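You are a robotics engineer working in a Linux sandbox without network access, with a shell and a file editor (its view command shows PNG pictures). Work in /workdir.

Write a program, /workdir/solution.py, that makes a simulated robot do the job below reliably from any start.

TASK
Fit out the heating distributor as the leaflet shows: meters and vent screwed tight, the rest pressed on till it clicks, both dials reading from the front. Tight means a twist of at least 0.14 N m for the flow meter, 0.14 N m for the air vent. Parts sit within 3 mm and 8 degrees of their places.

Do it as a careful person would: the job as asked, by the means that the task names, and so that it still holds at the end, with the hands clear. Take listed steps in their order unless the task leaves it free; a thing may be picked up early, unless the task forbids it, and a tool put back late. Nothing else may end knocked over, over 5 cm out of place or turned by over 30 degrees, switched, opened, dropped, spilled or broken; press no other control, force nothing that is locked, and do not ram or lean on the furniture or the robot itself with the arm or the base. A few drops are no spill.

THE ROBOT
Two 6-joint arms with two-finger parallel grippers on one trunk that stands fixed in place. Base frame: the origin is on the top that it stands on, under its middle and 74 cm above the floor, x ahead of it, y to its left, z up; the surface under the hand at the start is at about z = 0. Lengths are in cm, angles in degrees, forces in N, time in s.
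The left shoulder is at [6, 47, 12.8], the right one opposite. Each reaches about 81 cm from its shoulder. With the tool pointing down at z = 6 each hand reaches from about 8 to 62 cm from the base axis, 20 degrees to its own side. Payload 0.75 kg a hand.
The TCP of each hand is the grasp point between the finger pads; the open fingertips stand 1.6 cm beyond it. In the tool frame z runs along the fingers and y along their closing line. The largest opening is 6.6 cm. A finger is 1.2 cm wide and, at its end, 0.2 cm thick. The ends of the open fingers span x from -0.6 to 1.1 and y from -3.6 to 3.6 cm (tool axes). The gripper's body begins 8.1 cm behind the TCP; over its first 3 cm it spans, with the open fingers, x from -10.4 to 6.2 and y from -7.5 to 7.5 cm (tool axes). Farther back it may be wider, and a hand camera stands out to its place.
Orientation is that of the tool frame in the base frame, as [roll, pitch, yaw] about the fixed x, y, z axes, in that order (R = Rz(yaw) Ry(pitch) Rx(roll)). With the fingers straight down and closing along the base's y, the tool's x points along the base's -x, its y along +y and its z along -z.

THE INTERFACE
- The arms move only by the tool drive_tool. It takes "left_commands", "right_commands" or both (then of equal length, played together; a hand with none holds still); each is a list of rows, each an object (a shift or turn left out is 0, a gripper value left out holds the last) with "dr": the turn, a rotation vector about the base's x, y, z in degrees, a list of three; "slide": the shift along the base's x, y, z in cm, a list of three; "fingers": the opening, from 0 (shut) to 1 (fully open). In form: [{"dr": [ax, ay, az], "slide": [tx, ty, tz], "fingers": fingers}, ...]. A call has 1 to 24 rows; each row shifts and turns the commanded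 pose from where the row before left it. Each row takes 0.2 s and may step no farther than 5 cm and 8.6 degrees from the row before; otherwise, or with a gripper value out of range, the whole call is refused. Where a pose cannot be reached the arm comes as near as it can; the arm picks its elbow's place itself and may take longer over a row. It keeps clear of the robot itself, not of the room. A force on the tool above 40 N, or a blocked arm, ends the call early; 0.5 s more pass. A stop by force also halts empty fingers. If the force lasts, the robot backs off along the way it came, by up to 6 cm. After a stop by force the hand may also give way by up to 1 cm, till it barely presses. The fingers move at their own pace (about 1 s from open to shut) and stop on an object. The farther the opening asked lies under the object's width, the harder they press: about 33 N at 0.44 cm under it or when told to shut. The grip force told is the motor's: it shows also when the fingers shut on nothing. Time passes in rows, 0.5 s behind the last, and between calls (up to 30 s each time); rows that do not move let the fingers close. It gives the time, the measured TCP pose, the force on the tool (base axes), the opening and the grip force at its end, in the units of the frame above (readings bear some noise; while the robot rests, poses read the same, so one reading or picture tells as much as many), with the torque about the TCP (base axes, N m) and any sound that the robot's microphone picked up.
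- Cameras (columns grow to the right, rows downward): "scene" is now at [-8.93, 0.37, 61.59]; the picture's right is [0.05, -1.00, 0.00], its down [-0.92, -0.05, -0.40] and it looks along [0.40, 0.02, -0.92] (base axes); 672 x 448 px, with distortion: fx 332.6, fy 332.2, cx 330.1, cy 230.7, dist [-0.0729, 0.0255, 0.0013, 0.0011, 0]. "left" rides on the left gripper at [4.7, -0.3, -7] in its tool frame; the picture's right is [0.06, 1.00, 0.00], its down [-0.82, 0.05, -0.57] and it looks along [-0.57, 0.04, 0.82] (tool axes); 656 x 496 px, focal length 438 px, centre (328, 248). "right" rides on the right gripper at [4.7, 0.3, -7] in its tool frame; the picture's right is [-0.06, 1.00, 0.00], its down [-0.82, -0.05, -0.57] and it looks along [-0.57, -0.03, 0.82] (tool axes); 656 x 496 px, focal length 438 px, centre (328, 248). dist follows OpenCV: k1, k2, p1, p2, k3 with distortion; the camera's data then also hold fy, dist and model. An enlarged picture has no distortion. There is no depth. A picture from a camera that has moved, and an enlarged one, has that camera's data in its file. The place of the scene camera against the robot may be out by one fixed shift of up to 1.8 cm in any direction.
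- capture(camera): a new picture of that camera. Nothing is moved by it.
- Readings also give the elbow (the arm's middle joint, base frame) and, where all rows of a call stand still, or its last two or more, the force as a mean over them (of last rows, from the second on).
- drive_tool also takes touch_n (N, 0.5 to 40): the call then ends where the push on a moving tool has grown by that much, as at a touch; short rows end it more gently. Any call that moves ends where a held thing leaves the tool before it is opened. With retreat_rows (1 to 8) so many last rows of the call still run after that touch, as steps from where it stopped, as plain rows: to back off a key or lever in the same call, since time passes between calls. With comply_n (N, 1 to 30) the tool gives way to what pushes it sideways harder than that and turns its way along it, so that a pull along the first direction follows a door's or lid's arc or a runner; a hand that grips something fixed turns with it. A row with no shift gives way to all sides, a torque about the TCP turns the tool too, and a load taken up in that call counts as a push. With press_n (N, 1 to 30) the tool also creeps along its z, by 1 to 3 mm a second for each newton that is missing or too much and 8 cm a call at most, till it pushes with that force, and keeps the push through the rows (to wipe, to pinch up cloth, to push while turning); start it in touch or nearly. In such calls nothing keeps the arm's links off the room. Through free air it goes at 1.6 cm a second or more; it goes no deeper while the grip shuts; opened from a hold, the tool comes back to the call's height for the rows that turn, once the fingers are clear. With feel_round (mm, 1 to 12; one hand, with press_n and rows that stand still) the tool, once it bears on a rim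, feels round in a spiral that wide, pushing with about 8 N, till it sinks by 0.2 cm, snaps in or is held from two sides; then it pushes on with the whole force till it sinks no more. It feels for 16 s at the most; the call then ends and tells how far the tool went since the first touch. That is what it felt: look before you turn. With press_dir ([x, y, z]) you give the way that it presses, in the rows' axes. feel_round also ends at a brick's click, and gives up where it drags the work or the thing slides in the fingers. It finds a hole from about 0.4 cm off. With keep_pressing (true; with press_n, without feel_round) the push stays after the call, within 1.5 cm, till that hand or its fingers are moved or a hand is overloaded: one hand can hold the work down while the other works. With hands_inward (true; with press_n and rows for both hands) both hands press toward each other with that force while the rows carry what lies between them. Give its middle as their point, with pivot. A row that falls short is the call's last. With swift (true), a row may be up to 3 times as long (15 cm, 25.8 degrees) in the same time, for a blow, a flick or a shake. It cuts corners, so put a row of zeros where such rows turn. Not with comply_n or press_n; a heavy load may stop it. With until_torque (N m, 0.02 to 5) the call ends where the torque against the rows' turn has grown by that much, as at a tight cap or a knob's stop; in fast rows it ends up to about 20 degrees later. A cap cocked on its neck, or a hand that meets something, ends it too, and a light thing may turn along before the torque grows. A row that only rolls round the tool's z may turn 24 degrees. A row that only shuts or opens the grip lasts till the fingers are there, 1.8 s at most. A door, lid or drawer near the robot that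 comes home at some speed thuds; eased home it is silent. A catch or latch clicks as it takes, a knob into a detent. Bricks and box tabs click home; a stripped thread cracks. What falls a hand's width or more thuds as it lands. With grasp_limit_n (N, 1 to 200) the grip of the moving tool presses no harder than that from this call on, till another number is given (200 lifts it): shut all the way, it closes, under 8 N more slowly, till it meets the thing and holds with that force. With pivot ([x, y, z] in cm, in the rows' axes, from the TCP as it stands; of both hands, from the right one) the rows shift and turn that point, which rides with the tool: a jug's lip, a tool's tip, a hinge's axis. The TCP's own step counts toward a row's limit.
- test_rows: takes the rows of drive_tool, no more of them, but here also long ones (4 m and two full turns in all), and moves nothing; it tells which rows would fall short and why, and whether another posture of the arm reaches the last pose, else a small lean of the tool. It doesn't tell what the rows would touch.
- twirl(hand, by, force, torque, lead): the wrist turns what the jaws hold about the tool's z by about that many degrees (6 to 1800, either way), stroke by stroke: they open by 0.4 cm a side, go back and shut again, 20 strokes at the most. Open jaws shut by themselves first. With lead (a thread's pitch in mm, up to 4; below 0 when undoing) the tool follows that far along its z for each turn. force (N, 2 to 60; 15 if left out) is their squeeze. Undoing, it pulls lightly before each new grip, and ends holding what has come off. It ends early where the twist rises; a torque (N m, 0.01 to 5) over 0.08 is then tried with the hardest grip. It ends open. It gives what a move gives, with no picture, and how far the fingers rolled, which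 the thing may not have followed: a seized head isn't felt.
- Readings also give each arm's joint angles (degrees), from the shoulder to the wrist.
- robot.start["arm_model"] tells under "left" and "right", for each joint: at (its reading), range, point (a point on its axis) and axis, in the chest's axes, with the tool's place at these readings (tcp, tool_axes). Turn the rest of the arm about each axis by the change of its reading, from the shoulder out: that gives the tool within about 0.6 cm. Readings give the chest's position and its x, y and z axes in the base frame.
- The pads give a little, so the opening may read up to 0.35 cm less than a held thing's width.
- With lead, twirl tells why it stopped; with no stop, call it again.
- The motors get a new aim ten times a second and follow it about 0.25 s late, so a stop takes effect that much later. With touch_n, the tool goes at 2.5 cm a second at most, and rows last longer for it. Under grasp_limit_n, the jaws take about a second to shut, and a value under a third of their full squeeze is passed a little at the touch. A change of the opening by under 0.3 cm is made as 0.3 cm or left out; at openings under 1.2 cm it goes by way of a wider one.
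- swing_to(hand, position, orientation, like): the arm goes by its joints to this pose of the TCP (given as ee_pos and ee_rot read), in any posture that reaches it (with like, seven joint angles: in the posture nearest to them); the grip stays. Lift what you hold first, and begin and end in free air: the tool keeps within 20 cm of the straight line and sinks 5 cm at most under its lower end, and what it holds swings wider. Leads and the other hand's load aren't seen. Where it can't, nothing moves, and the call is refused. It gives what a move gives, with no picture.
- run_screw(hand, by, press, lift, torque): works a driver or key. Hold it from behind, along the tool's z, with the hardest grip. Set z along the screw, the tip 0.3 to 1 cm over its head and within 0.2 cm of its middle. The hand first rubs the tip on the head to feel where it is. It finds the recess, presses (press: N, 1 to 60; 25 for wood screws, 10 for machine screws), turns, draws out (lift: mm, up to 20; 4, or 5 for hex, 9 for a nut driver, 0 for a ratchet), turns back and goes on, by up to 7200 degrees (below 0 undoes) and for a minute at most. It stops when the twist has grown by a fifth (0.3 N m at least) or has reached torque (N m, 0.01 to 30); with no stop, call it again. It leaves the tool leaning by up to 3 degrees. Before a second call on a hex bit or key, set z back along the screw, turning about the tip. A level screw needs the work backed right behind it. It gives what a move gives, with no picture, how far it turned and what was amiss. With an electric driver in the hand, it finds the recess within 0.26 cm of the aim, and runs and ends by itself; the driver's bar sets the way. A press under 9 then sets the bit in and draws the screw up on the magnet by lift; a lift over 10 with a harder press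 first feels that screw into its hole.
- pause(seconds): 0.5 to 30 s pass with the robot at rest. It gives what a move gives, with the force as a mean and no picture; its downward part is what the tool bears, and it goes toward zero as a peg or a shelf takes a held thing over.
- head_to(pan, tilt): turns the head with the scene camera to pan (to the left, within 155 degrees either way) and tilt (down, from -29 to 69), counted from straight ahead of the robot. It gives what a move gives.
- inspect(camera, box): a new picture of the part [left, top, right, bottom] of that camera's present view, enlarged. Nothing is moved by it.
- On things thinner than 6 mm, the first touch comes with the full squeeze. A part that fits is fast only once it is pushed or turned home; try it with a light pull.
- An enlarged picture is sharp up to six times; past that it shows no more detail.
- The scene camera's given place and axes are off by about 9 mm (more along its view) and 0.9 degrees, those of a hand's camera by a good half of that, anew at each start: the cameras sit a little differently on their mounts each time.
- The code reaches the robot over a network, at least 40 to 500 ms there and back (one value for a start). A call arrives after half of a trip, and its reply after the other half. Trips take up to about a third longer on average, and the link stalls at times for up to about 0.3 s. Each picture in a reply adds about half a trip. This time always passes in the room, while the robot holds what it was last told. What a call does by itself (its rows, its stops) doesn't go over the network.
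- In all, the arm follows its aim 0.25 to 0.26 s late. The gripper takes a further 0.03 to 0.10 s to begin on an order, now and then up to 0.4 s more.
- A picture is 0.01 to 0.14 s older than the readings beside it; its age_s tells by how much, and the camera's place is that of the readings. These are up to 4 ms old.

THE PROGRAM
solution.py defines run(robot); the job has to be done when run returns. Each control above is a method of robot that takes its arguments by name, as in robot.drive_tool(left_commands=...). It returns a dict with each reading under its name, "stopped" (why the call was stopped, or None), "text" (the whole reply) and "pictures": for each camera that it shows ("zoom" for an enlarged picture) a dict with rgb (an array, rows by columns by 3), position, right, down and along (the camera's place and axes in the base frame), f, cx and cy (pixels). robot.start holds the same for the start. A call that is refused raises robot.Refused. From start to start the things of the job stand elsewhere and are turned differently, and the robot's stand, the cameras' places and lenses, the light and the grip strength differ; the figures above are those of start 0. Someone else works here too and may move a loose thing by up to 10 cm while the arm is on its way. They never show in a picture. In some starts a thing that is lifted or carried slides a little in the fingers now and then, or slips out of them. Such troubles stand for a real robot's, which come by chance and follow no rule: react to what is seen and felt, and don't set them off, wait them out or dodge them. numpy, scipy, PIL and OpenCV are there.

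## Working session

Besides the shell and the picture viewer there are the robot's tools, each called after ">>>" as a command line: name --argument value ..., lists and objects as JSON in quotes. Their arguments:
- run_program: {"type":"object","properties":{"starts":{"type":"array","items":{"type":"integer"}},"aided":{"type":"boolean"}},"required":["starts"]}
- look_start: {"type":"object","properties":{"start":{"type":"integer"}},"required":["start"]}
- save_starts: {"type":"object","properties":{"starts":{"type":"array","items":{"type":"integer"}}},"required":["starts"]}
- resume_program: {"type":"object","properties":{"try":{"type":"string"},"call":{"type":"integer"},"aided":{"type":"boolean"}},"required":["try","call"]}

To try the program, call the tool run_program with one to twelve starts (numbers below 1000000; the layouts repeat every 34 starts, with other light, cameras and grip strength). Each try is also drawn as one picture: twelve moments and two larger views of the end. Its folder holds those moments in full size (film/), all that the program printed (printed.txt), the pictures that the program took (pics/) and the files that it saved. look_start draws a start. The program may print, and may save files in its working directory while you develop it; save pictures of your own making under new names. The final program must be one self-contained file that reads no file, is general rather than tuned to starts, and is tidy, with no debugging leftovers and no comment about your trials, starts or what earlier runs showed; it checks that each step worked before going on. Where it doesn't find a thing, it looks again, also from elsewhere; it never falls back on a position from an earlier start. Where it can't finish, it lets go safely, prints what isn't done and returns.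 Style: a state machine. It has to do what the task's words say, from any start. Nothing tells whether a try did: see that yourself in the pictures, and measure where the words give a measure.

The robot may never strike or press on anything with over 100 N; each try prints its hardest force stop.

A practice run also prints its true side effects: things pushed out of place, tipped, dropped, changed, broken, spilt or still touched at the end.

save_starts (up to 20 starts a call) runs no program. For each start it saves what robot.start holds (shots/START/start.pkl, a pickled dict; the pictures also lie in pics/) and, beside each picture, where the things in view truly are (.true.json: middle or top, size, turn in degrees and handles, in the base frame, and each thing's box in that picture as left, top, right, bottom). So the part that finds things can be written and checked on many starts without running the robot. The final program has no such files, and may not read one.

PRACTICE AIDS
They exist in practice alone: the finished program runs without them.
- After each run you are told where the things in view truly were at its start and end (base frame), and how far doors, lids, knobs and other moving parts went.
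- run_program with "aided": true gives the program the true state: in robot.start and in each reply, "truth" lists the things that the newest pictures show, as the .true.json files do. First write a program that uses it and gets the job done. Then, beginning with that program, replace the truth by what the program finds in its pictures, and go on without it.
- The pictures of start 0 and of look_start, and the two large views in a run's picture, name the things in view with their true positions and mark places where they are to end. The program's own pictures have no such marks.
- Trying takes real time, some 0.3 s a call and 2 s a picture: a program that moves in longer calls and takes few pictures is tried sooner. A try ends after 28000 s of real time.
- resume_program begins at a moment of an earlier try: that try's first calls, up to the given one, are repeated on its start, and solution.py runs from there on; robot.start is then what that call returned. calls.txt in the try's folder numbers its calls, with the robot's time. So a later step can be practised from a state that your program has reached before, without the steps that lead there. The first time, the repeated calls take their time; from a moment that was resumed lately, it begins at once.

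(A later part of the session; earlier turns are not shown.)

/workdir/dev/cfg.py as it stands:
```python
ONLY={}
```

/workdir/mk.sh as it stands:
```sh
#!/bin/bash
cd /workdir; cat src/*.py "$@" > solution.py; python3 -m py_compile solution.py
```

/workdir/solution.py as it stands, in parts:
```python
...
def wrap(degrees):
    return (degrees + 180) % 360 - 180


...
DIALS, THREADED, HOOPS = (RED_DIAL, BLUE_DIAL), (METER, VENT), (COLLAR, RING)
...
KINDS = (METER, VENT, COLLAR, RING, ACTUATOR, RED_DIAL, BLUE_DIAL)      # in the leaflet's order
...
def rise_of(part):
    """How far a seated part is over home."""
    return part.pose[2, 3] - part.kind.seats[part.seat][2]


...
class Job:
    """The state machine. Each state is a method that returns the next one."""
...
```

```bash
cd /workdir; ./mk.sh; awk 'length>120' solution.py | wc -l; python3 -m pyflakes solution.py 2>&1 | head; python3 - <<'E'
import ast,re,collections
s=open('/workdir/solution.py').read(); t=ast.parse(s)
names=[]
for n in ast.walk(t):
    if isinstance(n,(ast.FunctionDef,ast.ClassDef)): names.append(n.name)
for n in t.body:
    if isinstance(n,ast.Assign):
        for x in ast.walk(n.targets[0]):
            if isinstance(x,ast.Name): names.append(x.id)
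    if isinstance(n,(ast.Import,ast.ImportFrom)): names+= [a.asname or a.name for a in n.names]
print([n for n in set(names) if len(re.findall(r'\b'+re.escape(n)+r'\b',s))<2 and not n.startswith('__')])
print(len(s.splitlines()), re.findall(r'open\(|pickle|truth|start \d+|trial[s ]|run \d+',s))
E
sed -n 1,45p src/a_geometry.py; cat src/e_arm.py; sed -n '/def report/,$p' src/i_job.py
```

```text
0
python3.13: No module named pyflakes
[]
2610 ['trial ']
"""Fits out the heating distributor: flow meters, air vent, lock collars, adaptor rings, actuator heads and dials.

The distributor, the bench and the parts are found by fitting their shapes to the edges and colours in the
pictures; the same fits calibrate the cameras and the arms. Each part is picked up, brought into its seat (by way
of the table where one hand or one grasp won't do), and screwed tight or pressed till it clicks. The state
machine is the class Job, at the end of the file.
"""

import functools
import itertools
import re
from collections import Counter, namedtuple
from contextlib import suppress
from dataclasses import dataclass

import cv2
import numpy as np
from scipy.spatial import ConvexHull
from scipy.spatial.transform import Rotation

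cv2.setNumThreads(1)

# ------------------------------------------------------------------ geometry
# Lengths are in cm and angles in degrees. A pose is a 4 x 4 matrix; a twist is a shift
# and a turn (a rotation vector) about the pose's own origin.

X, Y, Z = np.eye(3)


def length(v):
    return np.linalg.norm(v, axis=-1)


def unit(v):
    v = np.asarray(v, float)
    return v / np.maximum(length(v), 1e-12)[..., None]


def angle(a, b):
    return np.degrees(np.arccos(np.clip(np.sum(unit(a) * unit(b), -1), -1, 1)))


def bearing(v):
    return np.degrees(np.arctan2(v[..., 1], v[..., 0]))

# ------------------------------------------------------------------- the arm

STIFFNESS = np.radians([43, 265, 227, 10.4, 37, 10.4]) * 100    # N cm per degree of each joint
HAND_WEIGHT = 6.5
ROW_SHIFT, ROW_TURN, CALL_ROWS = 4.0, 8.3, 24
MOST_SHORTFALLS = 6     # rows of one move that may be out of reach before it is given up
MOST_DRIFT = np.repeat([1.5, 3.0], 3)   # the largest twist that one move's error is believed to be


class Mishap(Exception):
    """A step didn't go as it should."""


class Missed(Mishap):
    """The fingers shut on something else than the part, or on nothing."""


class Blocked(Mishap):
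    """The hand didn't get to where it was sent."""


class Overload(Blocked):
    """The robot stopped a move because of the force on the tool."""


def joint_loads(hand, joints, force, point):
    """The torque in N cm that each joint needs for the tool to put a force on a point."""
    slopes = jacobian(hand, joints)
    return np.degrees(slopes[:3].T @ force) + slopes[3:].T @ np.cross(point - tool_at(hand, joints)[:3, 3], force)


def lag(hand, joints, ways):
    """By how much the command leads each joint when that last moved this way (-1 to 1)."""
    elbow, wrist, tool = links(hand, joints)
    out, hand_middle = about(2, joints[0])[:3, 0], wrist[:3, 3] * 0.55 + tool[:3, 3] * 0.45
    masses = ((0.8, SHOULDER[hand] * 0.3 + elbow[:3, 3] * 0.7), (0.75, (elbow + wrist)[:3, 3] / 2), (0.7, hand_middle))
    load = sum(0.0981 * mass * (centre - SHOULDER[hand]) @ out for mass, centre in masses)
    sag = wrist[:3, :2].T @ np.cross(hand_middle - wrist[:3, 3], HAND_WEIGHT * Z) / STIFFNESS[3:5]
    middle = np.array([0, -0.17 * load, -0.43, *sag, 0])
    return middle + ways * np.array([0.13, 0.52 + 0.097 * load, 0.42, 0.15, 0.21, 0.14])


class Arm:
    """Moves one arm in true joint angles, allowing for its offsets, sag and friction."""

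    def __init__(self, robot, hand, calibration):
        self.robot, self.hand, self.calibration = robot, hand, calibration
        self.clicks = 0     # things heard to snap on, less things heard to pop off
        self.adrift = False     # whether the robot has changed the commanded pose since the last free move
        self.note(robot.start)
        self.command = tool_at(hand, self.read + lag(hand, self.read, np.zeros(6)))

    def note(self, reply):
        self.read = joints_for(self.hand, read_pose(reply, self.hand))
        self.opening, self.torque = reply[self.hand + "_width"], np.array(reply[self.hand + "_torque"])
        self.listen(reply)

    def listen(self, reply):
        heard = str(reply.get("heard"))
        self.clicks += heard.count("snap") - heard.count("pop")

    @property
    def clicked(self):
        return self.clicks > 0

    @property
    def offsets(self):
        return self.calibration.offsets(self.hand)

    @property
    def joints(self):
        return self.read + self.offsets

    @property
    def tool(self):
        return tool_at(self.hand, self.joints)

    def drive(self, commands, opening=None, then=(), **options):
        """Leads the command through these poses, and past any that are out of reach; `then` are further rows.

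        Tells whether the last row was in reach.
        """
        commands, shortfalls = list(commands), 0
        while commands or then:
            rows, stops = [], [self.command]
            while commands and len(rows) < CALL_ROWS - len(then):
                twist = twist_to(stops[-1], commands[0])
                count = int(max(length(twist[:3]) / ROW_SHIFT, length(twist[3:]) / ROW_TURN)) + 1
                rows.append({"slide": (twist[:3] / count).tolist(), "dr": (twist[3:] / count).tolist()})
                stops.append(commands.pop(0) if count == 1 else nudged(stops[-1], twist / count))
            if opening is not None:
                rows[0]["fingers"] = min(opening / FULL_OPENING, 1.0)
            rows += [] if commands else then
            reply = self.robot.drive_tool(**{self.hand + "_commands": rows}, **options)
            self.note(reply)
            short = re.search(r"out of reach[^:]*: row (\d+)", reply["text"])
            reset = bool(reply["stopped"] or short)
            self.command, self.adrift = tool_at(self.hand, self.read) if reset else stops[-1], self.adrift or reset
            if reply["stopped"]:
                raise (Overload if "force" in reply["stopped"] else Mishap)(reply["stopped"])
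            rows_run = int(short[1]) if short else len(rows)
            if not commands and rows_run >= len(stops) - 1 + len(then):
                return not short
            shortfalls += reset
            commands = stops[rows_run + 1:] + commands if shortfalls <= MOST_SHORTFALLS else []
        return False

    def follow(self, path, opening=None, pace=1.0, free=True):
        """Runs through true joint angles. In `free` air it learns from where the arm comes to rest."""
        path = np.vstack([self.joints, path]) - self.offsets
        while len(path) > 2 and np.abs(path[-1] - path[-2]).max() < 0.01:
            path = path[:-1]
        commands = []
        for a, b in zip(path, path[1:]):
            ways = np.clip((b - a) / 0.08, -1, 1)
            trail = tool_at(self.hand, np.linspace(a, b, 5))
            twists = np.array([twist_to(p, q) for p, q in zip(trail, trail[1:])])
            count = max(length(twists[:, :3]).sum() / ROW_SHIFT, length(twists[:, 3:]).sum() / ROW_TURN) / pace
            stops = np.linspace(a, b, int(1.1 * count) + 2)[1:]
            commands += [tool_at(self.hand, stop + lag(self.hand, stop, ways)) for stop in stops]
        if self.drive(commands, opening) and free:
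            gain = 1.0 if self.adrift else np.interp(np.ptp(path, axis=0).max(), (2, 12), (0.4, 0.8))
            aim = np.where(np.abs(path[-1] - path[-2]) > 0.12, path[-1], self.read)
            error = twist_to(tool_at(self.hand, aim), tool_at(self.hand, self.read))
            self.command, self.adrift = nudged(self.command, gain * np.clip(error, -MOST_DRIFT, MOST_DRIFT)), False

    def glide(self, *goals, **options):
        """Moves the tool along straight lines through true poses."""
        legs = zip((self.tool, *goals), goals)
        self.follow([joints for start, goal in legs for joints in straight(self.hand, start, goal)], **options)

    def miss(self, goal, upright=1.0):
        """How far the tool is from a pose, a degree counting as a millimetre and height by a factor."""
        twist = twist_to(self.tool, within_reach(self.hand, goal))
        return max(length(twist[:3] * [1, 1, upright]), length(twist[3:]) / 10)

    def settle(self, goal, tolerance, tries=3, upright=1.0):
        for _ in range(tries):
            if self.miss(goal, upright) > tolerance:
                self.glide(goal)

    def push(self, goal, force, point):
        """Holds the tool at a pose while it puts a force on a point, winding the joints up to match."""
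        joints = joints_for(self.hand, goal) - self.offsets
        wind = joint_loads(self.hand, joints, force, point) / STIFFNESS
        self.drive([tool_at(self.hand, joints + wind + lag(self.hand, joints, np.clip(wind / 0.2, -1, 1)))])

    def fingers(self, opening, **options):
        """Opens or shuts the hand, with the arm slack where it stands."""
        slack = tool_at(self.hand, self.read + lag(self.hand, self.read, np.zeros(6)))
        self.drive([slack], then=[{"fingers": min(opening / FULL_OPENING, 1.0)}], **options)

    def look(self):
        reply = self.robot.capture(camera=self.hand)
        self.listen(reply)
        return self.calibration.view(reply["pictures"][self.hand], self.hand, self.read, self.opening)


    def report(self):
        undone = [f"{kind.name} {index + 1}" for kind in KINDS for index in range(len(kind.seats))
                  if not self.world.is_home(kind, index)]
        print("Not done: " + ", ".join(undone) if undone else "The distributor is fitted out.")


def run(robot):
    Job(robot).run()
```

```bash
cd /workdir; cp solution.py /tmp/solution_run43.py; rm -rf /tmp/src_run43; cp -r src /tmp/src_run43; grep -c "wrap_" solution.py
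```

```text
0
```

>>> run_program --starts '[29,30,31,32,33,58,60,61,62,85,86,87]'

```text
start 29: the program ran to its end; ended at 1428 s after 948 calls; force stops 0; side effects: none; picture: runs/043_start29/film.png
truly, at the start (base frame, cm): heating distributor middle [31.5, 0.6, 5.5], turned -90.0 degrees; flow meter middle [42.0, 38.5, 4.8], turned -90.0 degrees; flow meter middle [42.0, 32.9, 4.8], turned -90.0 degrees; flow meter middle [42.0, 27.3, 4.8], turned -90.0 degrees; flow meter middle [42.6, 11.3, 2.4], turned -164.0 degrees; air vent middle [42.0, -37.2, 5.2], turned -90.0 degrees; lock collar middle [27.6, 20.8, 1.9], turned 144.0 degrees; lock collar middle [35.7, 31.2, 1.9], turned -50.0 degrees; lock collar middle [48.0, 39.4, 1.5], turned 139.0 degrees; lock collar middle [34.6, 39.4, 1.9], turned 10.0 degrees; adaptor ring middle [26.9, 28.7, 1.8], turned -49.0 degrees; adaptor ring middle [28.7, 37.1, 1.8], turned -90.0 degrees; adaptor ring middle [11.0, 26.7, 0.6], turned 52.0 degrees; adaptor ring middle [21.9, 35.7, 1.8], turned -69.0 degrees; actuator head middle [50.0, -18.6, 2.0], turned -27.0 degrees; actuator head middle [36.6, -30.3, 3.2], turned -174.0 degrees
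truly, at the end (base frame, cm): heating distributor middle [31.5, 0.6, 5.5], turned -90.0 degrees; flow meter middle [35.1, 2.3, 11.2], turned -154.0 degrees; flow meter middle [35.1, -3.2, 11.2], turned -135.0 degrees; flow meter middle [35.1, -8.7, 11.2], turned -132.0 degrees; flow meter middle [35.1, 7.8, 11.2], turned 63.0 degrees; air vent middle [35.1, -14.1, 10.8], turned -60.0 degrees; lock collar middle [35.1, -8.7, 9.7], turned 91.0 degrees; lock collar middle [35.1, 2.3, 9.7], turned -80.0 degrees; lock collar middle [35.1, -3.2, 9.7], turned 133.0 degrees; lock collar middle [35.1, 7.8, 9.7], turned 4.0 degrees; actuator head middle [27.9, 7.8, 10.8], turned 120.0 degrees; actuator head middle [27.9, 2.3, 10.8], turned -133.0 degrees; actuator head middle [27.9, -3.2, 10.8], turned -139.0 degrees; actuator head middle [27.9, -8.7, 10.8], turned -148.0 degrees; red thermometer middle [35.1, 13.5, 9.5], turned -90.0 degrees; blue thermometer middle [27.9, 13.5, 9.6], turned -90.0 degrees
The distributor is fitted out.

start 30: the program ran to its end; ended at 1847 s after 1060 calls; force stops 0; side effects: none; picture: runs/043_start30/film.png
truly, at the start (base frame, cm): heating distributor middle [31.5, -4.4, 5.5], turned -90.0 degrees; flow meter middle [42.0, 33.5, 4.8], turned -90.0 degrees; flow meter middle [42.0, 27.9, 4.8], turned -90.0 degrees; flow meter middle [42.0, 22.3, 4.8], turned -90.0 degrees; flow meter middle [42.0, 16.7, 4.8], turned -90.0 degrees; air vent middle [42.0, -42.2, 5.2], turned -90.0 degrees; lock collar middle [48.7, 20.6, 1.3], turned -76.0 degrees; lock collar middle [46.7, 32.7, 1.9], turned 109.0 degrees; lock collar middle [33.9, 35.5, 1.9], turned 52.0 degrees; lock collar middle [28.7, 18.5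, 1.9], turned -90.0 degrees; adaptor ring middle [26.4, 27.9, 1.8], turned -53.0 degrees; adaptor ring middle [44.9, 40.1, 0.6], turned -55.0 degrees; adaptor ring middle [22.1, 34.7, 1.8], turned 98.0 degrees; adaptor ring middle [10.0, 24.3, 0.6], turned -61.0 degrees; actuator head middle [43.2, -16.2, 3.2], turned 145.0 degrees; actuator head middle [34.4, -41.0, 3.2], turned -168.0 degrees
truly, at the end (base frame, cm): heating distributor middle [31.5, -4.5, 5.5], turned -90.0 degrees; flow meter middle [35.1, -13.8, 11.2], turned 4.0 degrees; flow meter middle [35.1, -8.3, 11.2], turned -121.0 degrees; flow meter middle [35.1, -2.8, 11.2], turned -116.0 degrees; flow meter middle [35.1, 2.7, 11.2], turned -111.0 degrees; air vent middle [35.1, -19.2, 10.8], turned -48.0 degrees; lock collar middle [35.1, -2.8, 9.7], turned -152.0 degrees; lock collar middle [35.1, -13.8, 9.7], turned 22.0 degrees; lock collar middle [35.1, 2.7, 9.7], turned 70.0 degrees; lock collar middle [35.1, -8.3, 9.7], turned -147.0 degrees; actuator head middle [27.9, 2.7, 10.8], turned -114.0 degrees; actuator head middle [27.9, -2.8, 10.8], turned -131.0 degrees; actuator head middle [27.9, -8.3, 10.8], turned 15.0 degrees; actuator head middle [27.9, -13.8, 10.8], turned -177.0 degrees; red thermometer middle [35.1, 8.4, 9.5], turned -91.0 degrees; blue thermometer middle [27.9, 8.4, 9.5], turned -91.0 degrees
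carry: stopped in row 6 (right hand): the held thing left the tool; the commanded pose is now the measured one
The distributor is fitted out.

start 31: the program ran to its end; ended at 1524 s after 1007 calls; force stops 0; side effects: none; picture: runs/043_start31/film.png
truly, at the start (base frame, cm): heating distributor middle [31.5, -4.4, 5.5], turned -90.0 degrees; flow meter middle [42.0, 33.5, 4.8], turned -90.0 degrees; flow meter middle [42.0, 27.9, 4.8], turned -90.0 degrees; flow meter middle [42.0, 22.3, 4.8], turned -90.0 degrees; flow meter middle [42.0, 16.7, 4.8], turned -90.0 degrees; air vent middle [42.0, -42.2, 5.2], turned -90.0 degrees; lock collar middle [28.2, 33.2, 1.9], turned -147.0 degrees; lock collar middle [46.7, 23.0, 1.9], turned -100.0 degrees; lock collar middle [27.8, 27.2, 1.9], turned -22.0 degrees; lock collar middle [35.7, 31.0, 1.9], turned 52.0 degrees; adaptor ring middle [31.6, 39.9, 0.6], turned 41.0 degrees; adaptor ring middle [49.1, 33.3, 0.6], turned -48.0 degrees; adaptor ring middle [21.0, 19.5, 1.8], turned -32.0 degrees; adaptor ring middle [19.4, 26.7, 1.8], turned -21.0 degrees; actuator head middle [36.6, -25.3, 3.2], turned 15.0 degrees; actuator head middle [28.3, -44.2, 3.2], turned -82.0 degrees
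truly, at the end (base frame, cm): heating distributor middle [31.5, -4.4, 5.5], turned -90.0 degrees; flow meter middle [35.1, 2.8, 11.2], turned -152.0 degrees; flow meter middle [35.1, -13.7, 11.2], turned 17.0 degrees; flow meter middle [35.1, -8.2, 11.2], turned -110.0 degrees; flow meter middle [35.1, -2.7, 11.2], turned -106.0 degrees; air vent middle [35.1, -19.1, 10.8], turned -59.0 degrees; lock collar middle [35.1, -8.2, 9.7], turned 130.0 degrees; lock collar middle [35.1, -13.7, 9.7], turned 150.0 degrees; lock collar middle [35.1, 2.8, 9.7], turned -44.0 degrees; lock collar middle [35.1, -2.7, 9.7], turned 179.0 degrees; actuator head middle [27.9, 2.8, 10.8], turned -140.0 degrees; actuator head middle [27.9, -2.7, 10.8], turned -149.0 degrees; actuator head middle [27.9, -8.2, 10.8], turned -57.0 degrees; actuator head middle [27.9, -13.7, 10.8], turned 148.0 degrees; red thermometer middle [35.1, 8.5, 9.5], turned -90.0 degrees; blue thermometer middle [27.9, 8.5, 9.5], turned -91.0 degrees
carry: stopped in row 1 (right hand): the held thing left the tool; the commanded pose is now the measured one
The distributor is fitted out.

start 32: the program ran to its end; ended at 1695 s after 1162 calls; force stops 4, the hardest at 40 N; side effects: none; picture: runs/043_start32/film.png
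truly, at the start (base frame, cm): heating distributor middle [31.3, -2.8, 5.5], turned 92.0 degrees; flow meter middle [41.7, 40.1, 1.2], turned 106.0 degrees; flow meter middle [42.0, 27.9, 4.8], turned -90.0 degrees; flow meter middle [42.0, 22.3, 4.8], turned -90.0 degrees; flow meter middle [42.0, 16.7, 4.8], turned -90.0 degrees; air vent middle [42.0, -42.2, 5.2], turned -90.0 degrees; lock collar middle [48.2, 28.1, 1.4], turned 40.0 degrees; lock collar middle [36.6, 23.4, 1.9], turned 18.0 degrees; lock collar middle [34.3, 33.9, 1.9], turned -130.0 degrees; lock collar middle [29.2, 19.9, 1.9], turned -109.0 degrees; adaptor ring middle [27.2, 33.9, 1.8], turned 169.0 degrees; adaptor ring middle [36.4, 18.1, 1.8], turned 98.0 degrees; adaptor ring middle [19.1, 18.1, 1.8], turned 43.0 degrees; adaptor ring middle [6.2, 25.5, 0.6], turned -32.0 degrees; actuator head middle [45.0, -3.8, 3.2], turned -42.0 degrees; actuator head middle [27.0, -26.7, 3.2], turned -54.0 degrees
truly, at the end (base frame, cm): heating distributor middle [31.3, -2.8, 5.5], turned 92.0 degrees; flow meter middle [27.4, 6.4, 11.2], turned -120.0 degrees; flow meter middle [27.9, -10.1, 11.2], turned -123.0 degrees; flow meter middle [27.8, -4.6, 11.2], turned -124.0 degrees; flow meter middle [27.6, 0.9, 11.2], turned -116.0 degrees; air vent middle [27.3, 11.8, 10.8], turned -28.0 degrees; lock collar middle [27.4, 6.4, 9.7], turned -10.0 degrees; lock collar middle [27.6, 0.9, 9.7], turned -14.0 degrees; lock collar middle [27.9, -10.1, 9.7], turned 154.0 degrees; lock collar middle [27.8, -4.6, 9.7], turned -159.0 degrees; actuator head middle [35.1, -9.9, 10.8], turned -54.0 degrees; actuator head middle [35.0, -4.4, 10.8], turned 99.0 degrees; actuator head middle [34.8,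 1.1, 10.8], turned 117.0 degrees; actuator head middle [34.6, 6.6, 10.8], turned 102.0 degrees; red thermometer middle [28.1, -15.8, 9.5], turned 91.0 degrees; blue thermometer middle [35.3, -15.6, 9.5], turned 91.0 degrees
pick: something is in the fingers' way
The distributor is fitted out.

start 33: the program ran to its end; ended at 1790 s after 1067 calls; force stops 2, the hardest at 40 N; side effects: none; picture: runs/043_start33/film.png
truly, at the start (base frame, cm): heating distributor middle [31.5, -4.4, 5.5], turned -90.0 degrees; flow meter middle [50.2, 45.5, 1.2], turned 53.0 degrees; flow meter middle [42.0, 27.9, 4.8], turned -90.0 degrees; flow meter middle [42.0, 22.3, 4.8], turned -90.0 degrees; flow meter middle [42.0, 16.7, 4.8], turned -90.0 degrees; air vent middle [42.0, -42.2, 5.2], turned -90.0 degrees; lock collar middle [35.3, 18.5, 1.9], turned -90.0 degrees; lock collar middle [46.8, 23.0, 1.9], turned 121.0 degrees; lock collar middle [33.5, 31.7, 1.9], turned 14.0 degrees; lock collar middle [27.0, 26.2, 1.9], turned 73.0 degrees; adaptor ring middle [47.8, 35.5, 1.4], turned -59.0 degrees; adaptor ring middle [27.5, 32.7, 1.8], turned -84.0 degrees; adaptor ring middle [22.2, 31.3, 1.8], turned -1.0 degrees; adaptor ring middle [19.1, 26.2, 1.8], turned -90.0 degrees; actuator head middle [43.8, -7.4, 3.2], turned 35.0 degrees; actuator head middle [58.0, -37.9, 2.0], turned 152.0 degrees
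truly, at the end (base frame, cm): heating distributor middle [31.5, -4.4, 5.5], turned -90.0 degrees; flow meter middle [35.1, 2.8, 11.2], turned -82.0 degrees; flow meter middle [35.1, -13.7, 11.2], turned -8.0 degrees; flow meter middle [35.1, -8.2, 11.2], turned -116.0 degrees; flow meter middle [35.1, -2.7, 11.2], turned -110.0 degrees; air vent middle [35.1, -19.1, 10.8], turned -72.0 degrees; lock collar middle [35.1, 2.8, 9.7], turned -108.0 degrees; lock collar middle [35.1, -8.2, 9.7], turned 29.0 degrees; lock collar middle [35.1, -13.7, 9.7], turned -59.0 degrees; lock collar middle [35.1, -2.7, 9.7], turned -140.0 degrees; actuator head middle [27.9, 2.8, 10.8], turned -118.0 degrees; actuator head middle [27.9, -2.7, 10.8], turned -39.0 degrees; actuator head middle [27.9, -8.2, 10.8], turned -90.0 degrees; actuator head middle [27.9, -13.7, 10.8], turned -152.0 degrees; red thermometer middle [35.1, 8.5, 9.5], turned -91.0 degrees; blue thermometer middle [27.9, 8.5, 9.5], turned -90.0 degrees
pick: the actuator head sticks on its seat
carry: stopped in row 5 (right hand): the held thing left the tool; the commanded pose is now the measured one
The distributor is fitted out.

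start 58: the program ran to its end; ended at 1788 s after 1047 calls; force stops 1, the hardest at 40 N; side effects: none; picture: runs/043_start58/film.png
truly, at the start (base frame, cm): heating distributor middle [36.7, -5.2, 5.5], turned -105.0 degrees; flow meter middle [41.6, 39.5, 2.0], turned 61.0 degrees; flow meter middle [42.0, 27.9, 4.8], turned -90.0 degrees; flow meter middle [42.0, 22.3, 4.8], turned -90.0 degrees; flow meter middle [42.0, 16.7, 4.8], turned -90.0 degrees; air vent middle [42.0, -42.2, 5.2], turned -90.0 degrees; lock collar middle [29.7, 31.5, 1.9], turned 100.0 degrees; lock collar middle [46.6, 27.8, 1.9], turned 4.0 degrees; lock collar middle [36.9, 28.5, 1.9], turned -121.0 degrees; lock collar middle [28.7, 18.5, 1.9], turned -90.0 degrees; adaptor ring middle [28.7, 25.3, 1.8], turned -90.0 degrees; adaptor ring middle [48.7, 42.0, 0.6], turned 121.0 degrees; adaptor ring middle [4.5, 21.1, 0.6], turned 60.0 degrees; adaptor ring middle [13.1, 18.3, 0.6], turned 158.0 degrees; actuator head middle [34.0, -27.5, 3.8], turned -90.0 degrees; actuator head middle [28.0, -42.4, 3.2], turned 133.0 degrees
truly, at the end (base frame, cm): heating distributor middle [36.6, -5.3, 5.5], turned -105.0 degrees; flow meter middle [39.1, -9.8, 11.2], turned 93.0 degrees; flow meter middle [37.7, -15.2, 11.2], turned 177.0 degrees; flow meter middle [40.5, -4.5, 11.2], turned -129.0 degrees; flow meter middle [41.9, 0.8, 11.2], turned -99.0 degrees; air vent middle [36.4, -20.4, 10.8], turned -46.0 degrees; lock collar middle [39.1, -9.8, 9.7], turned 10.0 degrees; lock collar middle [37.7, -15.2, 9.7], turned -82.0 degrees; lock collar middle [40.5, -4.5, 9.7], turned 15.0 degrees; lock collar middle [41.9, 0.8, 9.7], turned -94.0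 degrees; actuator head middle [35.0, 2.6, 10.8], turned -78.0 degrees; actuator head middle [33.6, -2.7, 10.8], turned -152.0 degrees; actuator head middle [32.2, -8.0, 10.8], turned -118.0 degrees; actuator head middle [30.8, -13.3, 10.8], turned 171.0 degrees; red thermometer middle [43.4, 6.3, 9.5], turned -104.0 degrees; blue thermometer middle [36.4, 8.1, 9.5], turned -105.0 degrees
The distributor is fitted out.

start 60: the program ran to its end; ended at 1461 s after 1019 calls; force stops 1, the hardest at 40 N; side effects: none; picture: runs/043_start60/film.png
truly, at the start (base frame, cm): heating distributor middle [31.5, -4.4, 5.5], turned -90.0 degrees; flow meter middle [42.0, 33.5, 4.8], turned -90.0 degrees; flow meter middle [42.0, 27.9, 4.8], turned -90.0 degrees; flow meter middle [42.0, 22.3, 4.8], turned -90.0 degrees; flow meter middle [42.0, 16.7, 4.8], turned -90.0 degrees; air vent middle [42.0, -42.2, 5.2], turned -90.0 degrees; lock collar middle [36.8, 31.3, 1.9], turned -96.0 degrees; lock collar middle [46.8, 34.2, 1.9], turned 115.0 degrees; lock collar middle [46.9, 22.3, 1.9], turned -173.0 degrees; lock collar middle [28.7, 18.5, 1.9], turned -90.0 degrees; adaptor ring middle [35.8, 22.7, 1.8], turned -113.0 degrees; adaptor ring middle [28.7, 32.1, 1.8], turned -90.0 degrees; adaptor ring middle [10.2, 25.9, 0.6], turned -124.0 degrees; adaptor ring middle [20.2, 33.0, 1.8], turned 52.0 degrees; actuator head middle [43.1, -21.2, 3.2], turned 80.0 degrees; actuator head middle [51.8, -36.5, 2.6], turned 19.0 degrees
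truly, at the end (base frame, cm): heating distributor middle [31.4, -4.6, 5.5], turned -90.0 degrees; flow meter middle [35.1, -13.8, 11.2], turned 9.0 degrees; flow meter middle [35.0, -2.8, 11.2], turned -116.0 degrees; flow meter middle [35.1, -8.3, 11.2], turned -136.0 degrees; flow meter middle [35.0, 2.7, 11.2], turned -129.0 degrees; air vent middle [35.1, -19.2, 10.8], turned -53.0 degrees; lock collar middle [35.1, -8.3, 9.7], turned -158.0 degrees; lock collar middle [35.1, -13.8, 9.7], turned 14.0 degrees; lock collar middle [35.0, 2.7, 9.7], turned 165.0 degrees; lock collar middle [35.0, -2.8, 9.7], turned 6.0 degrees; actuator head middle [27.8, 2.6, 10.8], turned 150.0 degrees; actuator head middle [27.8, -2.9, 10.8], turned 92.0 degrees; actuator head middle [27.9, -8.4, 10.8], turned -160.0 degrees; actuator head middle [27.9, -13.9, 10.8], turned -160.0 degrees; red thermometer middle [34.9, 8.4, 9.5], turned -90.0 degrees; blue thermometer middle [27.7, 8.3, 9.5], turned -90.0 degrees
perch: stopped in row 1 (right hand): the force on the tool passed its limit at 40 N (the readings are from after the stop); the commanded pose is now the measured one
The distributor is fitted out.

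start 61: the program ran to its end; ended at 1685 s after 1167 calls; force stops 0; side effects: none; picture: runs/043_start61/film.png
truly, at the start (base frame, cm): heating distributor middle [36.2, 3.8, 5.5], turned -117.0 degrees; flow meter middle [43.6, 50.7, 1.7], turned -4.0 degrees; flow meter middle [42.0, 37.9, 4.8], turned -90.0 degrees; flow meter middle [42.0, 32.3, 4.8], turned -90.0 degrees; flow meter middle [42.0, 26.7, 4.8], turned -90.0 degrees; air vent middle [42.0, -32.2, 5.2], turned -90.0 degrees; lock collar middle [35.3, 28.5, 1.9], turned -90.0 degrees; lock collar middle [35.1, 34.3, 1.9], turned -61.0 degrees; lock collar middle [26.7, 37.3, 1.9], turned -132.0 degrees; lock collar middle [46.5, 35.9, 1.9], turned -92.0 degrees; adaptor ring middle [46.9, 30.9, 1.8], turned 96.0 degrees; adaptor ring middle [29.8, 44.2, 1.8], turned 136.0 degrees; adaptor ring middle [9.7, 28.8, 0.6], turned -142.0 degrees; adaptor ring middle [20.2, 42.5, 1.8], turned -44.0 degrees; actuator head middle [34.0, -17.5, 3.8], turned -90.0 degrees; actuator head middle [32.9, -34.0, 3.2], turned 76.0 degrees
truly, at the end (base frame, cm): heating distributor middle [36.2, 3.8, 5.5], turned -117.0 degrees; flow meter middle [42.7, 8.6, 11.2], turned -121.0 degrees; flow meter middle [37.7, -1.2, 11.2], turned -136.0 degrees; flow meter middle [35.1, -6.1, 11.2], turned -124.0 degrees; flow meter middle [40.2, 3.7, 11.2], turned -103.0 degrees; air vent middle [32.7, -10.9, 10.8], turned -54.0 degrees; lock collar middle [37.7, -1.2, 9.7], turned -85.0 degrees; lock collar middle [42.7, 8.6, 9.7], turned -77.0 degrees; lock collar middle [40.2, 3.7, 9.7], turned -14.0 degrees; lock collar middle [35.1, -6.1, 9.7], turned 177.0 degrees; actuator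 head middle [36.3, 11.9, 10.8], turned 96.0 degrees; actuator head middle [33.8, 7.0, 10.8], turned -160.0 degrees; actuator head middle [31.3, 2.1, 10.8], turned -79.0 degrees; actuator head middle [28.7, -2.8, 10.8], turned -144.0 degrees; red thermometer middle [45.3, 13.6, 9.5], turned -116.0 degrees; blue thermometer middle [38.9, 16.9, 9.5], turned -119.0 degrees
The distributor is fitted out.

start 62: the program ran to its end; ended at 1518 s after 940 calls; force stops 0; side effects: none; picture: runs/043_start62/film.png
truly, at the start (base frame, cm): heating distributor middle [31.5, -4.4, 5.5], turned -90.0 degrees; flow meter middle [42.0, 33.5, 4.8], turned -90.0 degrees; flow meter middle [42.0, 27.9, 4.8], turned -90.0 degrees; flow meter middle [42.0, 22.3, 4.8], turned -90.0 degrees; flow meter middle [42.4, 13.3, 2.4], turned 90.0 degrees; air vent middle [42.0, -42.2, 5.2], turned -90.0 degrees; lock collar middle [35.3, 18.5, 1.9], turned -90.0 degrees; lock collar middle [30.4, 35.5, 1.9], turned -9.0 degrees; lock collar middle [48.0, 31.6, 1.5], turned 85.0 degrees; lock collar middle [28.7, 18.5, 1.9], turned -90.0 degrees; adaptor ring middle [27.0, 29.6, 1.8], turned -144.0 degrees; adaptor ring middle [36.2, 34.4, 1.8], turned 166.0 degrees; adaptor ring middle [8.2, 26.1, 0.6], turned -35.0 degrees; adaptor ring middle [18.0, 31.4, 1.8], turned 117.0 degrees; actuator head middle [46.7, -16.7, 3.2], turned -134.0 degrees; actuator head middle [33.2, -38.4, 3.2], turned 69.0 degrees
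truly, at the end (base frame, cm): heating distributor middle [31.5, -4.4, 5.5], turned -90.0 degrees; flow meter middle [35.1, -2.7, 11.2], turned -145.0 degrees; flow meter middle [35.0, -13.7, 11.2], turned -1.0 degrees; flow meter middle [35.0, -8.2, 11.2], turned -127.0 degrees; flow meter middle [35.1, 2.8, 11.2], turned 82.0 degrees; air vent middle [35.0, -19.1, 10.8], turned -112.0 degrees; lock collar middle [35.1, -2.7, 9.7], turned 0.0 degrees; lock collar middle [35.0, -8.2, 9.7], turned -39.0 degrees; lock collar middle [35.1, 2.8, 9.7], turned 31.0 degrees; lock collar middle [35.0, -13.7, 9.7], turned -149.0 degrees; actuator head middle [27.9, 2.8, 10.8], turned -140.0 degrees; actuator head middle [27.9, -2.7, 10.8], turned -172.0 degrees; actuator head middle [27.8, -8.2, 10.8], turned -102.0 degrees; actuator head middle [27.8, -13.7, 10.8], turned 167.0 degrees; red thermometer middle [35.1, 8.5, 9.5], turned -90.0 degrees; blue thermometer middle [27.9, 8.5, 9.5], turned -89.0 degrees
The distributor is fitted out.

start 85: the program ran to its end; ended at 1535 s after 945 calls; force stops 1, the hardest at 40 N; side effects: none; picture: runs/043_start85/film.png
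truly, at the start (base frame, cm): heating distributor middle [31.5, 5.6, 5.5], turned -90.0 degrees; flow meter middle [42.0, 43.5, 4.8], turned -90.0 degrees; flow meter middle [42.0, 37.9, 4.8], turned -90.0 degrees; flow meter middle [42.0, 32.3, 4.8], turned -90.0 degrees; flow meter middle [42.0, 26.7, 4.8], turned -90.0 degrees; air vent middle [42.0, -32.2, 5.2], turned -90.0 degrees; lock collar middle [37.0, 28.7, 1.9], turned 22.0 degrees; lock collar middle [31.6, 28.7, 1.9], turned 7.0 degrees; lock collar middle [48.0, 40.7, 1.5], turned -74.0 degrees; lock collar middle [26.5, 27.5, 1.9], turned 21.0 degrees; adaptor ring middle [37.2, 40.7, 1.8], turned -61.0 degrees; adaptor ring middle [29.2, 35.5, 1.8], turned 42.0 degrees; adaptor ring middle [13.6, 33.5, 0.6], turned 38.0 degrees; adaptor ring middle [18.3, 45.6, 1.8], turned -135.0 degrees; actuator head middle [45.7, 3.1, 3.2], turned -84.0 degrees; actuator head middle [58.2, -23.0, 2.0], turned 175.0 degrees
truly, at the end (base frame, cm): heating distributor middle [31.5, 5.6, 5.5], turned -90.0 degrees; flow meter middle [35.1, 1.8, 11.2], turned 133.0 degrees; flow meter middle [35.1, -3.7, 11.2], turned -101.0 degrees; flow meter middle [35.1, 7.3, 11.2], turned 156.0 degrees; flow meter middle [35.1, 12.8, 11.2], turned -127.0 degrees; air vent middle [35.1, -9.1, 10.8], turned -67.0 degrees; lock collar middle [35.1, 1.8, 9.7], turned 108.0 degrees; lock collar middle [35.1, -3.7, 9.7], turned -63.0 degrees; lock collar middle [35.1, 12.8, 9.7], turned -125.0 degrees; lock collar middle [35.1, 7.3, 9.7], turned 7.0 degrees; actuator head middle [27.9, 12.8, 10.8], turned 82.0 degrees; actuator head middle [27.9, 7.3, 10.8], turned -15.0 degrees; actuator head middle [27.9, 1.8, 10.8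], turned -154.0 degrees; actuator head middle [27.9, -3.7, 10.8], turned 135.0 degrees; red thermometer middle [35.1, 18.5, 9.5], turned -90.0 degrees; blue thermometer middle [27.9, 18.5, 9.5], turned -90.0 degrees
The distributor is fitted out.

start 86: the program ran to its end; ended at 1947 s after 1016 calls; force stops 0; side effects: none; picture: runs/043_start86/film.png
truly, at the start (base frame, cm): heating distributor middle [31.5, -4.4, 5.5], turned -90.0 degrees; flow meter middle [42.0, 33.5, 4.8], turned -90.0 degrees; flow meter middle [42.0, 27.9, 4.8], turned -90.0 degrees; flow meter middle [42.0, 22.3, 4.8], turned -90.0 degrees; flow meter middle [43.4, 5.3, 2.4], turned -83.0 degrees; lock collar middle [47.0, 29.8, 1.9], turned 0.0 degrees; lock collar middle [36.2, 28.3, 1.9], turned 10.0 degrees; lock collar middle [37.2, 34.5, 1.9], turned 167.0 degrees; lock collar middle [36.8, 18.0, 1.9], turned 141.0 degrees; adaptor ring middle [48.3, 21.4, 1.2], turned 71.0 degrees; adaptor ring middle [30.6, 31.7, 1.8], turned 86.0 degrees; adaptor ring middle [18.0, 33.6, 1.8], turned 106.0 degrees; adaptor ring middle [8.0, 28.6, 0.6], turned 125.0 degrees; actuator head middle [46.3, -20.2, 3.2], turned 162.0 degrees; actuator head middle [37.0, -40.9, 3.2], turned 76.0 degrees; actuator head middle [22.9, -28.3, 3.2], turned 151.0 degrees
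truly, at the end (base frame, cm): heating distributor middle [31.6, -4.3, 5.5], turned -89.0 degrees; flow meter middle [35.3, -13.6, 11.2], turned 7.0 degrees; flow meter middle [35.2, -2.6, 11.2], turned 157.0 degrees; flow meter middle [35.3, -8.1, 11.2], turned -152.0 degrees; flow meter middle [35.1, 2.9, 11.2], turned 62.0 degrees; air vent middle [35.4, -19.0, 10.8], turned -59.0 degrees; lock collar middle [35.2, -2.6, 9.7], turned 96.0 degrees; lock collar middle [35.3, -13.6, 9.7], turned -67.0 degrees; lock collar middle [35.3, -8.1, 9.7], turned 127.0 degrees; lock collar middle [35.1, 2.9, 9.7], turned 119.0 degrees; actuator head middle [27.9, 2.8, 10.8], turned -140.0 degrees; actuator head middle [28.0, -2.7, 10.8], turned 72.0 degrees; actuator head middle [28.1, -8.2, 10.8], turned -93.0 degrees; actuator head middle [28.1, -13.7, 10.8], turned -177.0 degrees; red thermometer middle [35.0, 8.6, 9.5], turned -90.0 degrees; blue thermometer middle [27.8, 8.5, 9.5], turned -89.0 degrees
The distributor is fitted out.

start 87: the program ran to its end; ended at 1536 s after 973 calls; force stops 0; side effects: none; picture: runs/043_start87/film.png
truly, at the start (base frame, cm): heating distributor middle [32.2, -5.0, 5.5], turned -90.0 degrees; flow meter middle [42.9, 32.8, 4.8], turned -90.0 degrees; flow meter middle [42.8, 27.2, 4.8], turned -90.0 degrees; flow meter middle [42.8, 21.6, 4.8], turned -90.0 degrees; flow meter middle [42.3, 10.7, 2.4], turned 121.0 degrees; air vent middle [42.5, -42.9, 5.2], turned -90.0 degrees; lock collar middle [35.0, 19.1, 1.9], turned 25.0 degrees; lock collar middle [37.4, 32.8, 1.9], turned 115.0 degrees; lock collar middle [47.9, 24.2, 1.9], turned 54.0 degrees; lock collar middle [48.7, 31.3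, 1.6], turned -101.0 degrees; adaptor ring middle [29.9, 22.8, 1.8], turned 1.0 degrees; adaptor ring middle [28.9, 31.0, 1.8], turned -176.0 degrees; adaptor ring middle [1.8, 18.6, 0.6], turned -119.0 degrees; adaptor ring middle [22.7, 18.5, 1.8], turned 93.0 degrees; actuator head middle [45.7, -3.6, 3.2], turned 146.0 degrees; actuator head middle [33.2, -38.7, 3.2], turned 113.0 degrees
truly, at the end (base frame, cm): heating distributor middle [32.2, -5.0, 5.5], turned -90.0 degrees; flow meter middle [35.8, 2.1, 11.2], turned -129.0 degrees; flow meter middle [35.8, -3.4, 11.2], turned -152.0 degrees; flow meter middle [35.7, -8.9, 11.2], turned -134.0 degrees; flow meter middle [35.7, -14.4, 11.2], turned -157.0 degrees; air vent middle [35.7, -19.8, 10.8], turned -78.0 degrees; lock collar middle [35.7, -14.4, 9.7], turned -38.0 degrees; lock collar middle [35.7, -8.9, 9.7], turned 29.0 degrees; lock collar middle [35.8, 2.1, 9.7], turned 19.0 degrees; lock collar middle [35.8, -3.4, 9.7], turned -122.0 degrees; actuator head middle [28.6, 2.2, 10.8], turned -119.0 degrees; actuator head middle [28.6, -3.3, 10.8], turned -139.0 degrees; actuator head middle [28.5, -8.8, 10.8], turned -166.0 degrees; actuator head middle [28.5, -14.3, 10.8], turned -160.0 degrees; red thermometer middle [35.9, 7.8, 9.5], turned -90.0 degrees; blue thermometer middle [28.7, 7.9, 9.5], turned -90.0 degrees
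The distributor is fitted out.
```

```bash
cd /workdir; cmp solution.py /tmp/solution_run43.py; ls runs/043_start32/film
```

```text
00_0s.png
01_48s.png
02_105s.png
03_175s.png
04_277s.png
05_438s.png
06_636s.png
07_788s.png
08_974s.png
09_1204s.png
10_1418s.png
11_1695s.png
```

View /workdir/runs/043_start32/film.png

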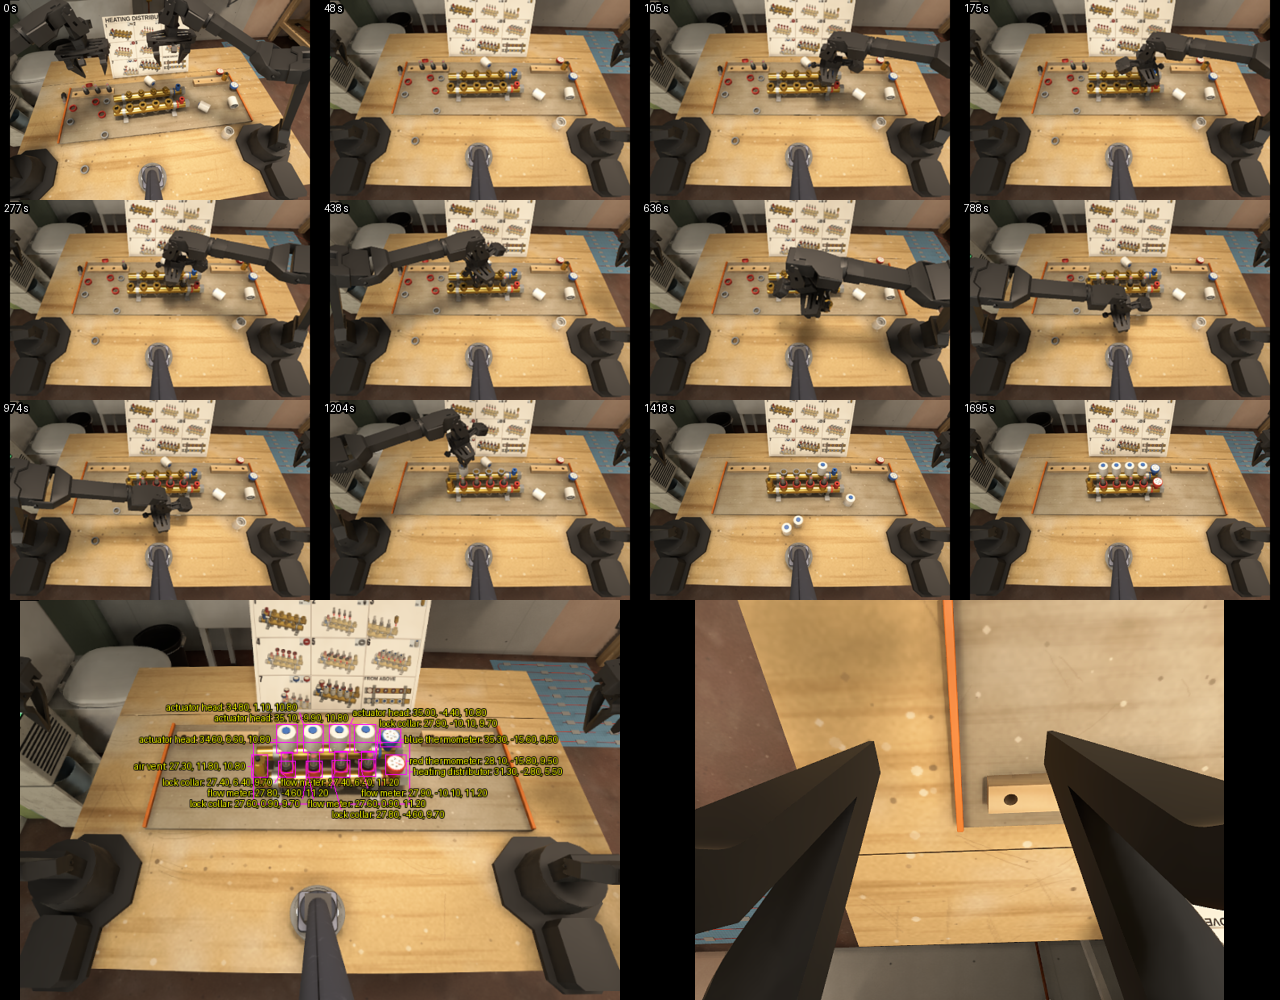

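```bash
cd /workdir; cat > dev/dial180.py <<'E'


_init = Job.__init__
def init_(self, robot):
    _init(self, robot)
    for k in KINDS:
        for i in range(len(k.seats)):
            if k not in DIALS: self.setbacks[k, i] = 99
Job.__init__ = init_
_misturn = Job.misturn
def misturn_(self, view):
    r = _misturn(self, view)
    return None if r is None else wrap(r + 180)
Job.misturn = misturn_
_pressed = Job.pressed
def pressed_(self, view):
    r = _pressed(self, view)
    print("pressed", self.task[0].name, "clicks", self.arm.clicks, "home", self.part.home, "rise", self.part.seat is not None and rise_of(self.part))
    if not self.part.home: self.setbacks[self.task] += 11
    return r
Job.pressed = pressed_
E
./mk.sh dev/hook.py dev/dial180.py; tail -5 solution.py
```

```text
    r = _pressed(self, view)
    print("pressed", self.task[0].name, "clicks", self.arm.clicks, "home", self.part.home, "rise", self.part.seat is not None and rise_of(self.part))
    if not self.part.home: self.setbacks[self.task] += 11
    return r
Job.pressed = pressed_
```

>>> run_program --starts '[32]' --aided true

```text
start 32: the program ran to its end; ended at 122 s after 98 calls; force stops 0; side effects: none; picture: runs/044_start32/film.png
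truly, at the start (base frame, cm): heating distributor middle [31.3, -2.8, 5.5], turned 92.0 degrees; flow meter middle [41.7, 40.1, 1.2], turned 106.0 degrees; flow meter middle [42.0, 27.9, 4.8], turned -90.0 degrees; flow meter middle [42.0, 22.3, 4.8], turned -90.0 degrees; flow meter middle [42.0, 16.7, 4.8], turned -90.0 degrees; air vent middle [42.0, -42.2, 5.2], turned -90.0 degrees; lock collar middle [48.2, 28.1, 1.4], turned 40.0 degrees; lock collar middle [36.6, 23.4, 1.9], turned 18.0 degrees; lock collar middle [34.3, 33.9, 1.9], turned -130.0 degrees; lock collar middle [29.2, 19.9, 1.9], turned -109.0 degrees; adaptor ring middle [27.2, 33.9, 1.8], turned 169.0 degrees; adaptor ring middle [36.4, 18.1, 1.8], turned 98.0 degrees; adaptor ring middle [19.1, 18.1, 1.8], turned 43.0 degrees; adaptor ring middle [6.2, 25.5, 0.6], turned -32.0 degrees; actuator head middle [45.0, -3.8, 3.2], turned -42.0 degrees; actuator head middle [27.0, -26.7, 3.2], turned -54.0 degrees
truly, at the end (base frame, cm): heating distributor middle [31.3, -2.8, 5.5], turned 92.0 degrees; flow meter middle [41.7, 40.1, 1.2], turned 106.0 degrees; flow meter middle [42.0, 27.9, 4.8], turned -90.0 degrees; flow meter middle [42.0, 22.3, 4.8], turned -90.0 degrees; flow meter middle [42.0, 16.7, 4.8], turned -90.0 degrees; air vent middle [42.0, -42.2, 5.2], turned -90.0 degrees; lock collar middle [48.2, 28.1, 1.4], turned 40.0 degrees; lock collar middle [36.6, 23.4, 1.9], turned 18.0 degrees; lock collar middle [34.3, 33.9, 1.9], turned -130.0 degrees; lock collar middle [29.2, 19.9, 1.9], turned -109.0 degrees; adaptor ring middle [27.2, 33.9, 1.8], turned 169.0 degrees; adaptor ring middle [36.4, 18.1, 1.8], turned 98.0 degrees; adaptor ring middle [19.1, 18.1, 1.8],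 turned 43.0 degrees; adaptor ring middle [6.2, 25.5, 0.6], turned -32.0 degrees; actuator head middle [45.1, -3.9, 3.2], turned -53.0 degrees; actuator head middle [27.1, -26.8, 3.2], turned -40.0 degrees
pressed red dial clicks 1 home True rise 0.053738506849684065
pressed blue dial clicks 1 home True rise 0.10484584566658395
Not done: flow meter 1, flow meter 2, flow meter 3, flow meter 4, air vent 1, lock collar 1, lock collar 2, lock collar 3, lock collar 4, adaptor ring 1, adaptor ring 2, adaptor ring 3, adaptor ring 4, actuator head 1, actuator head 2, actuator head 3, actuator head 4
```

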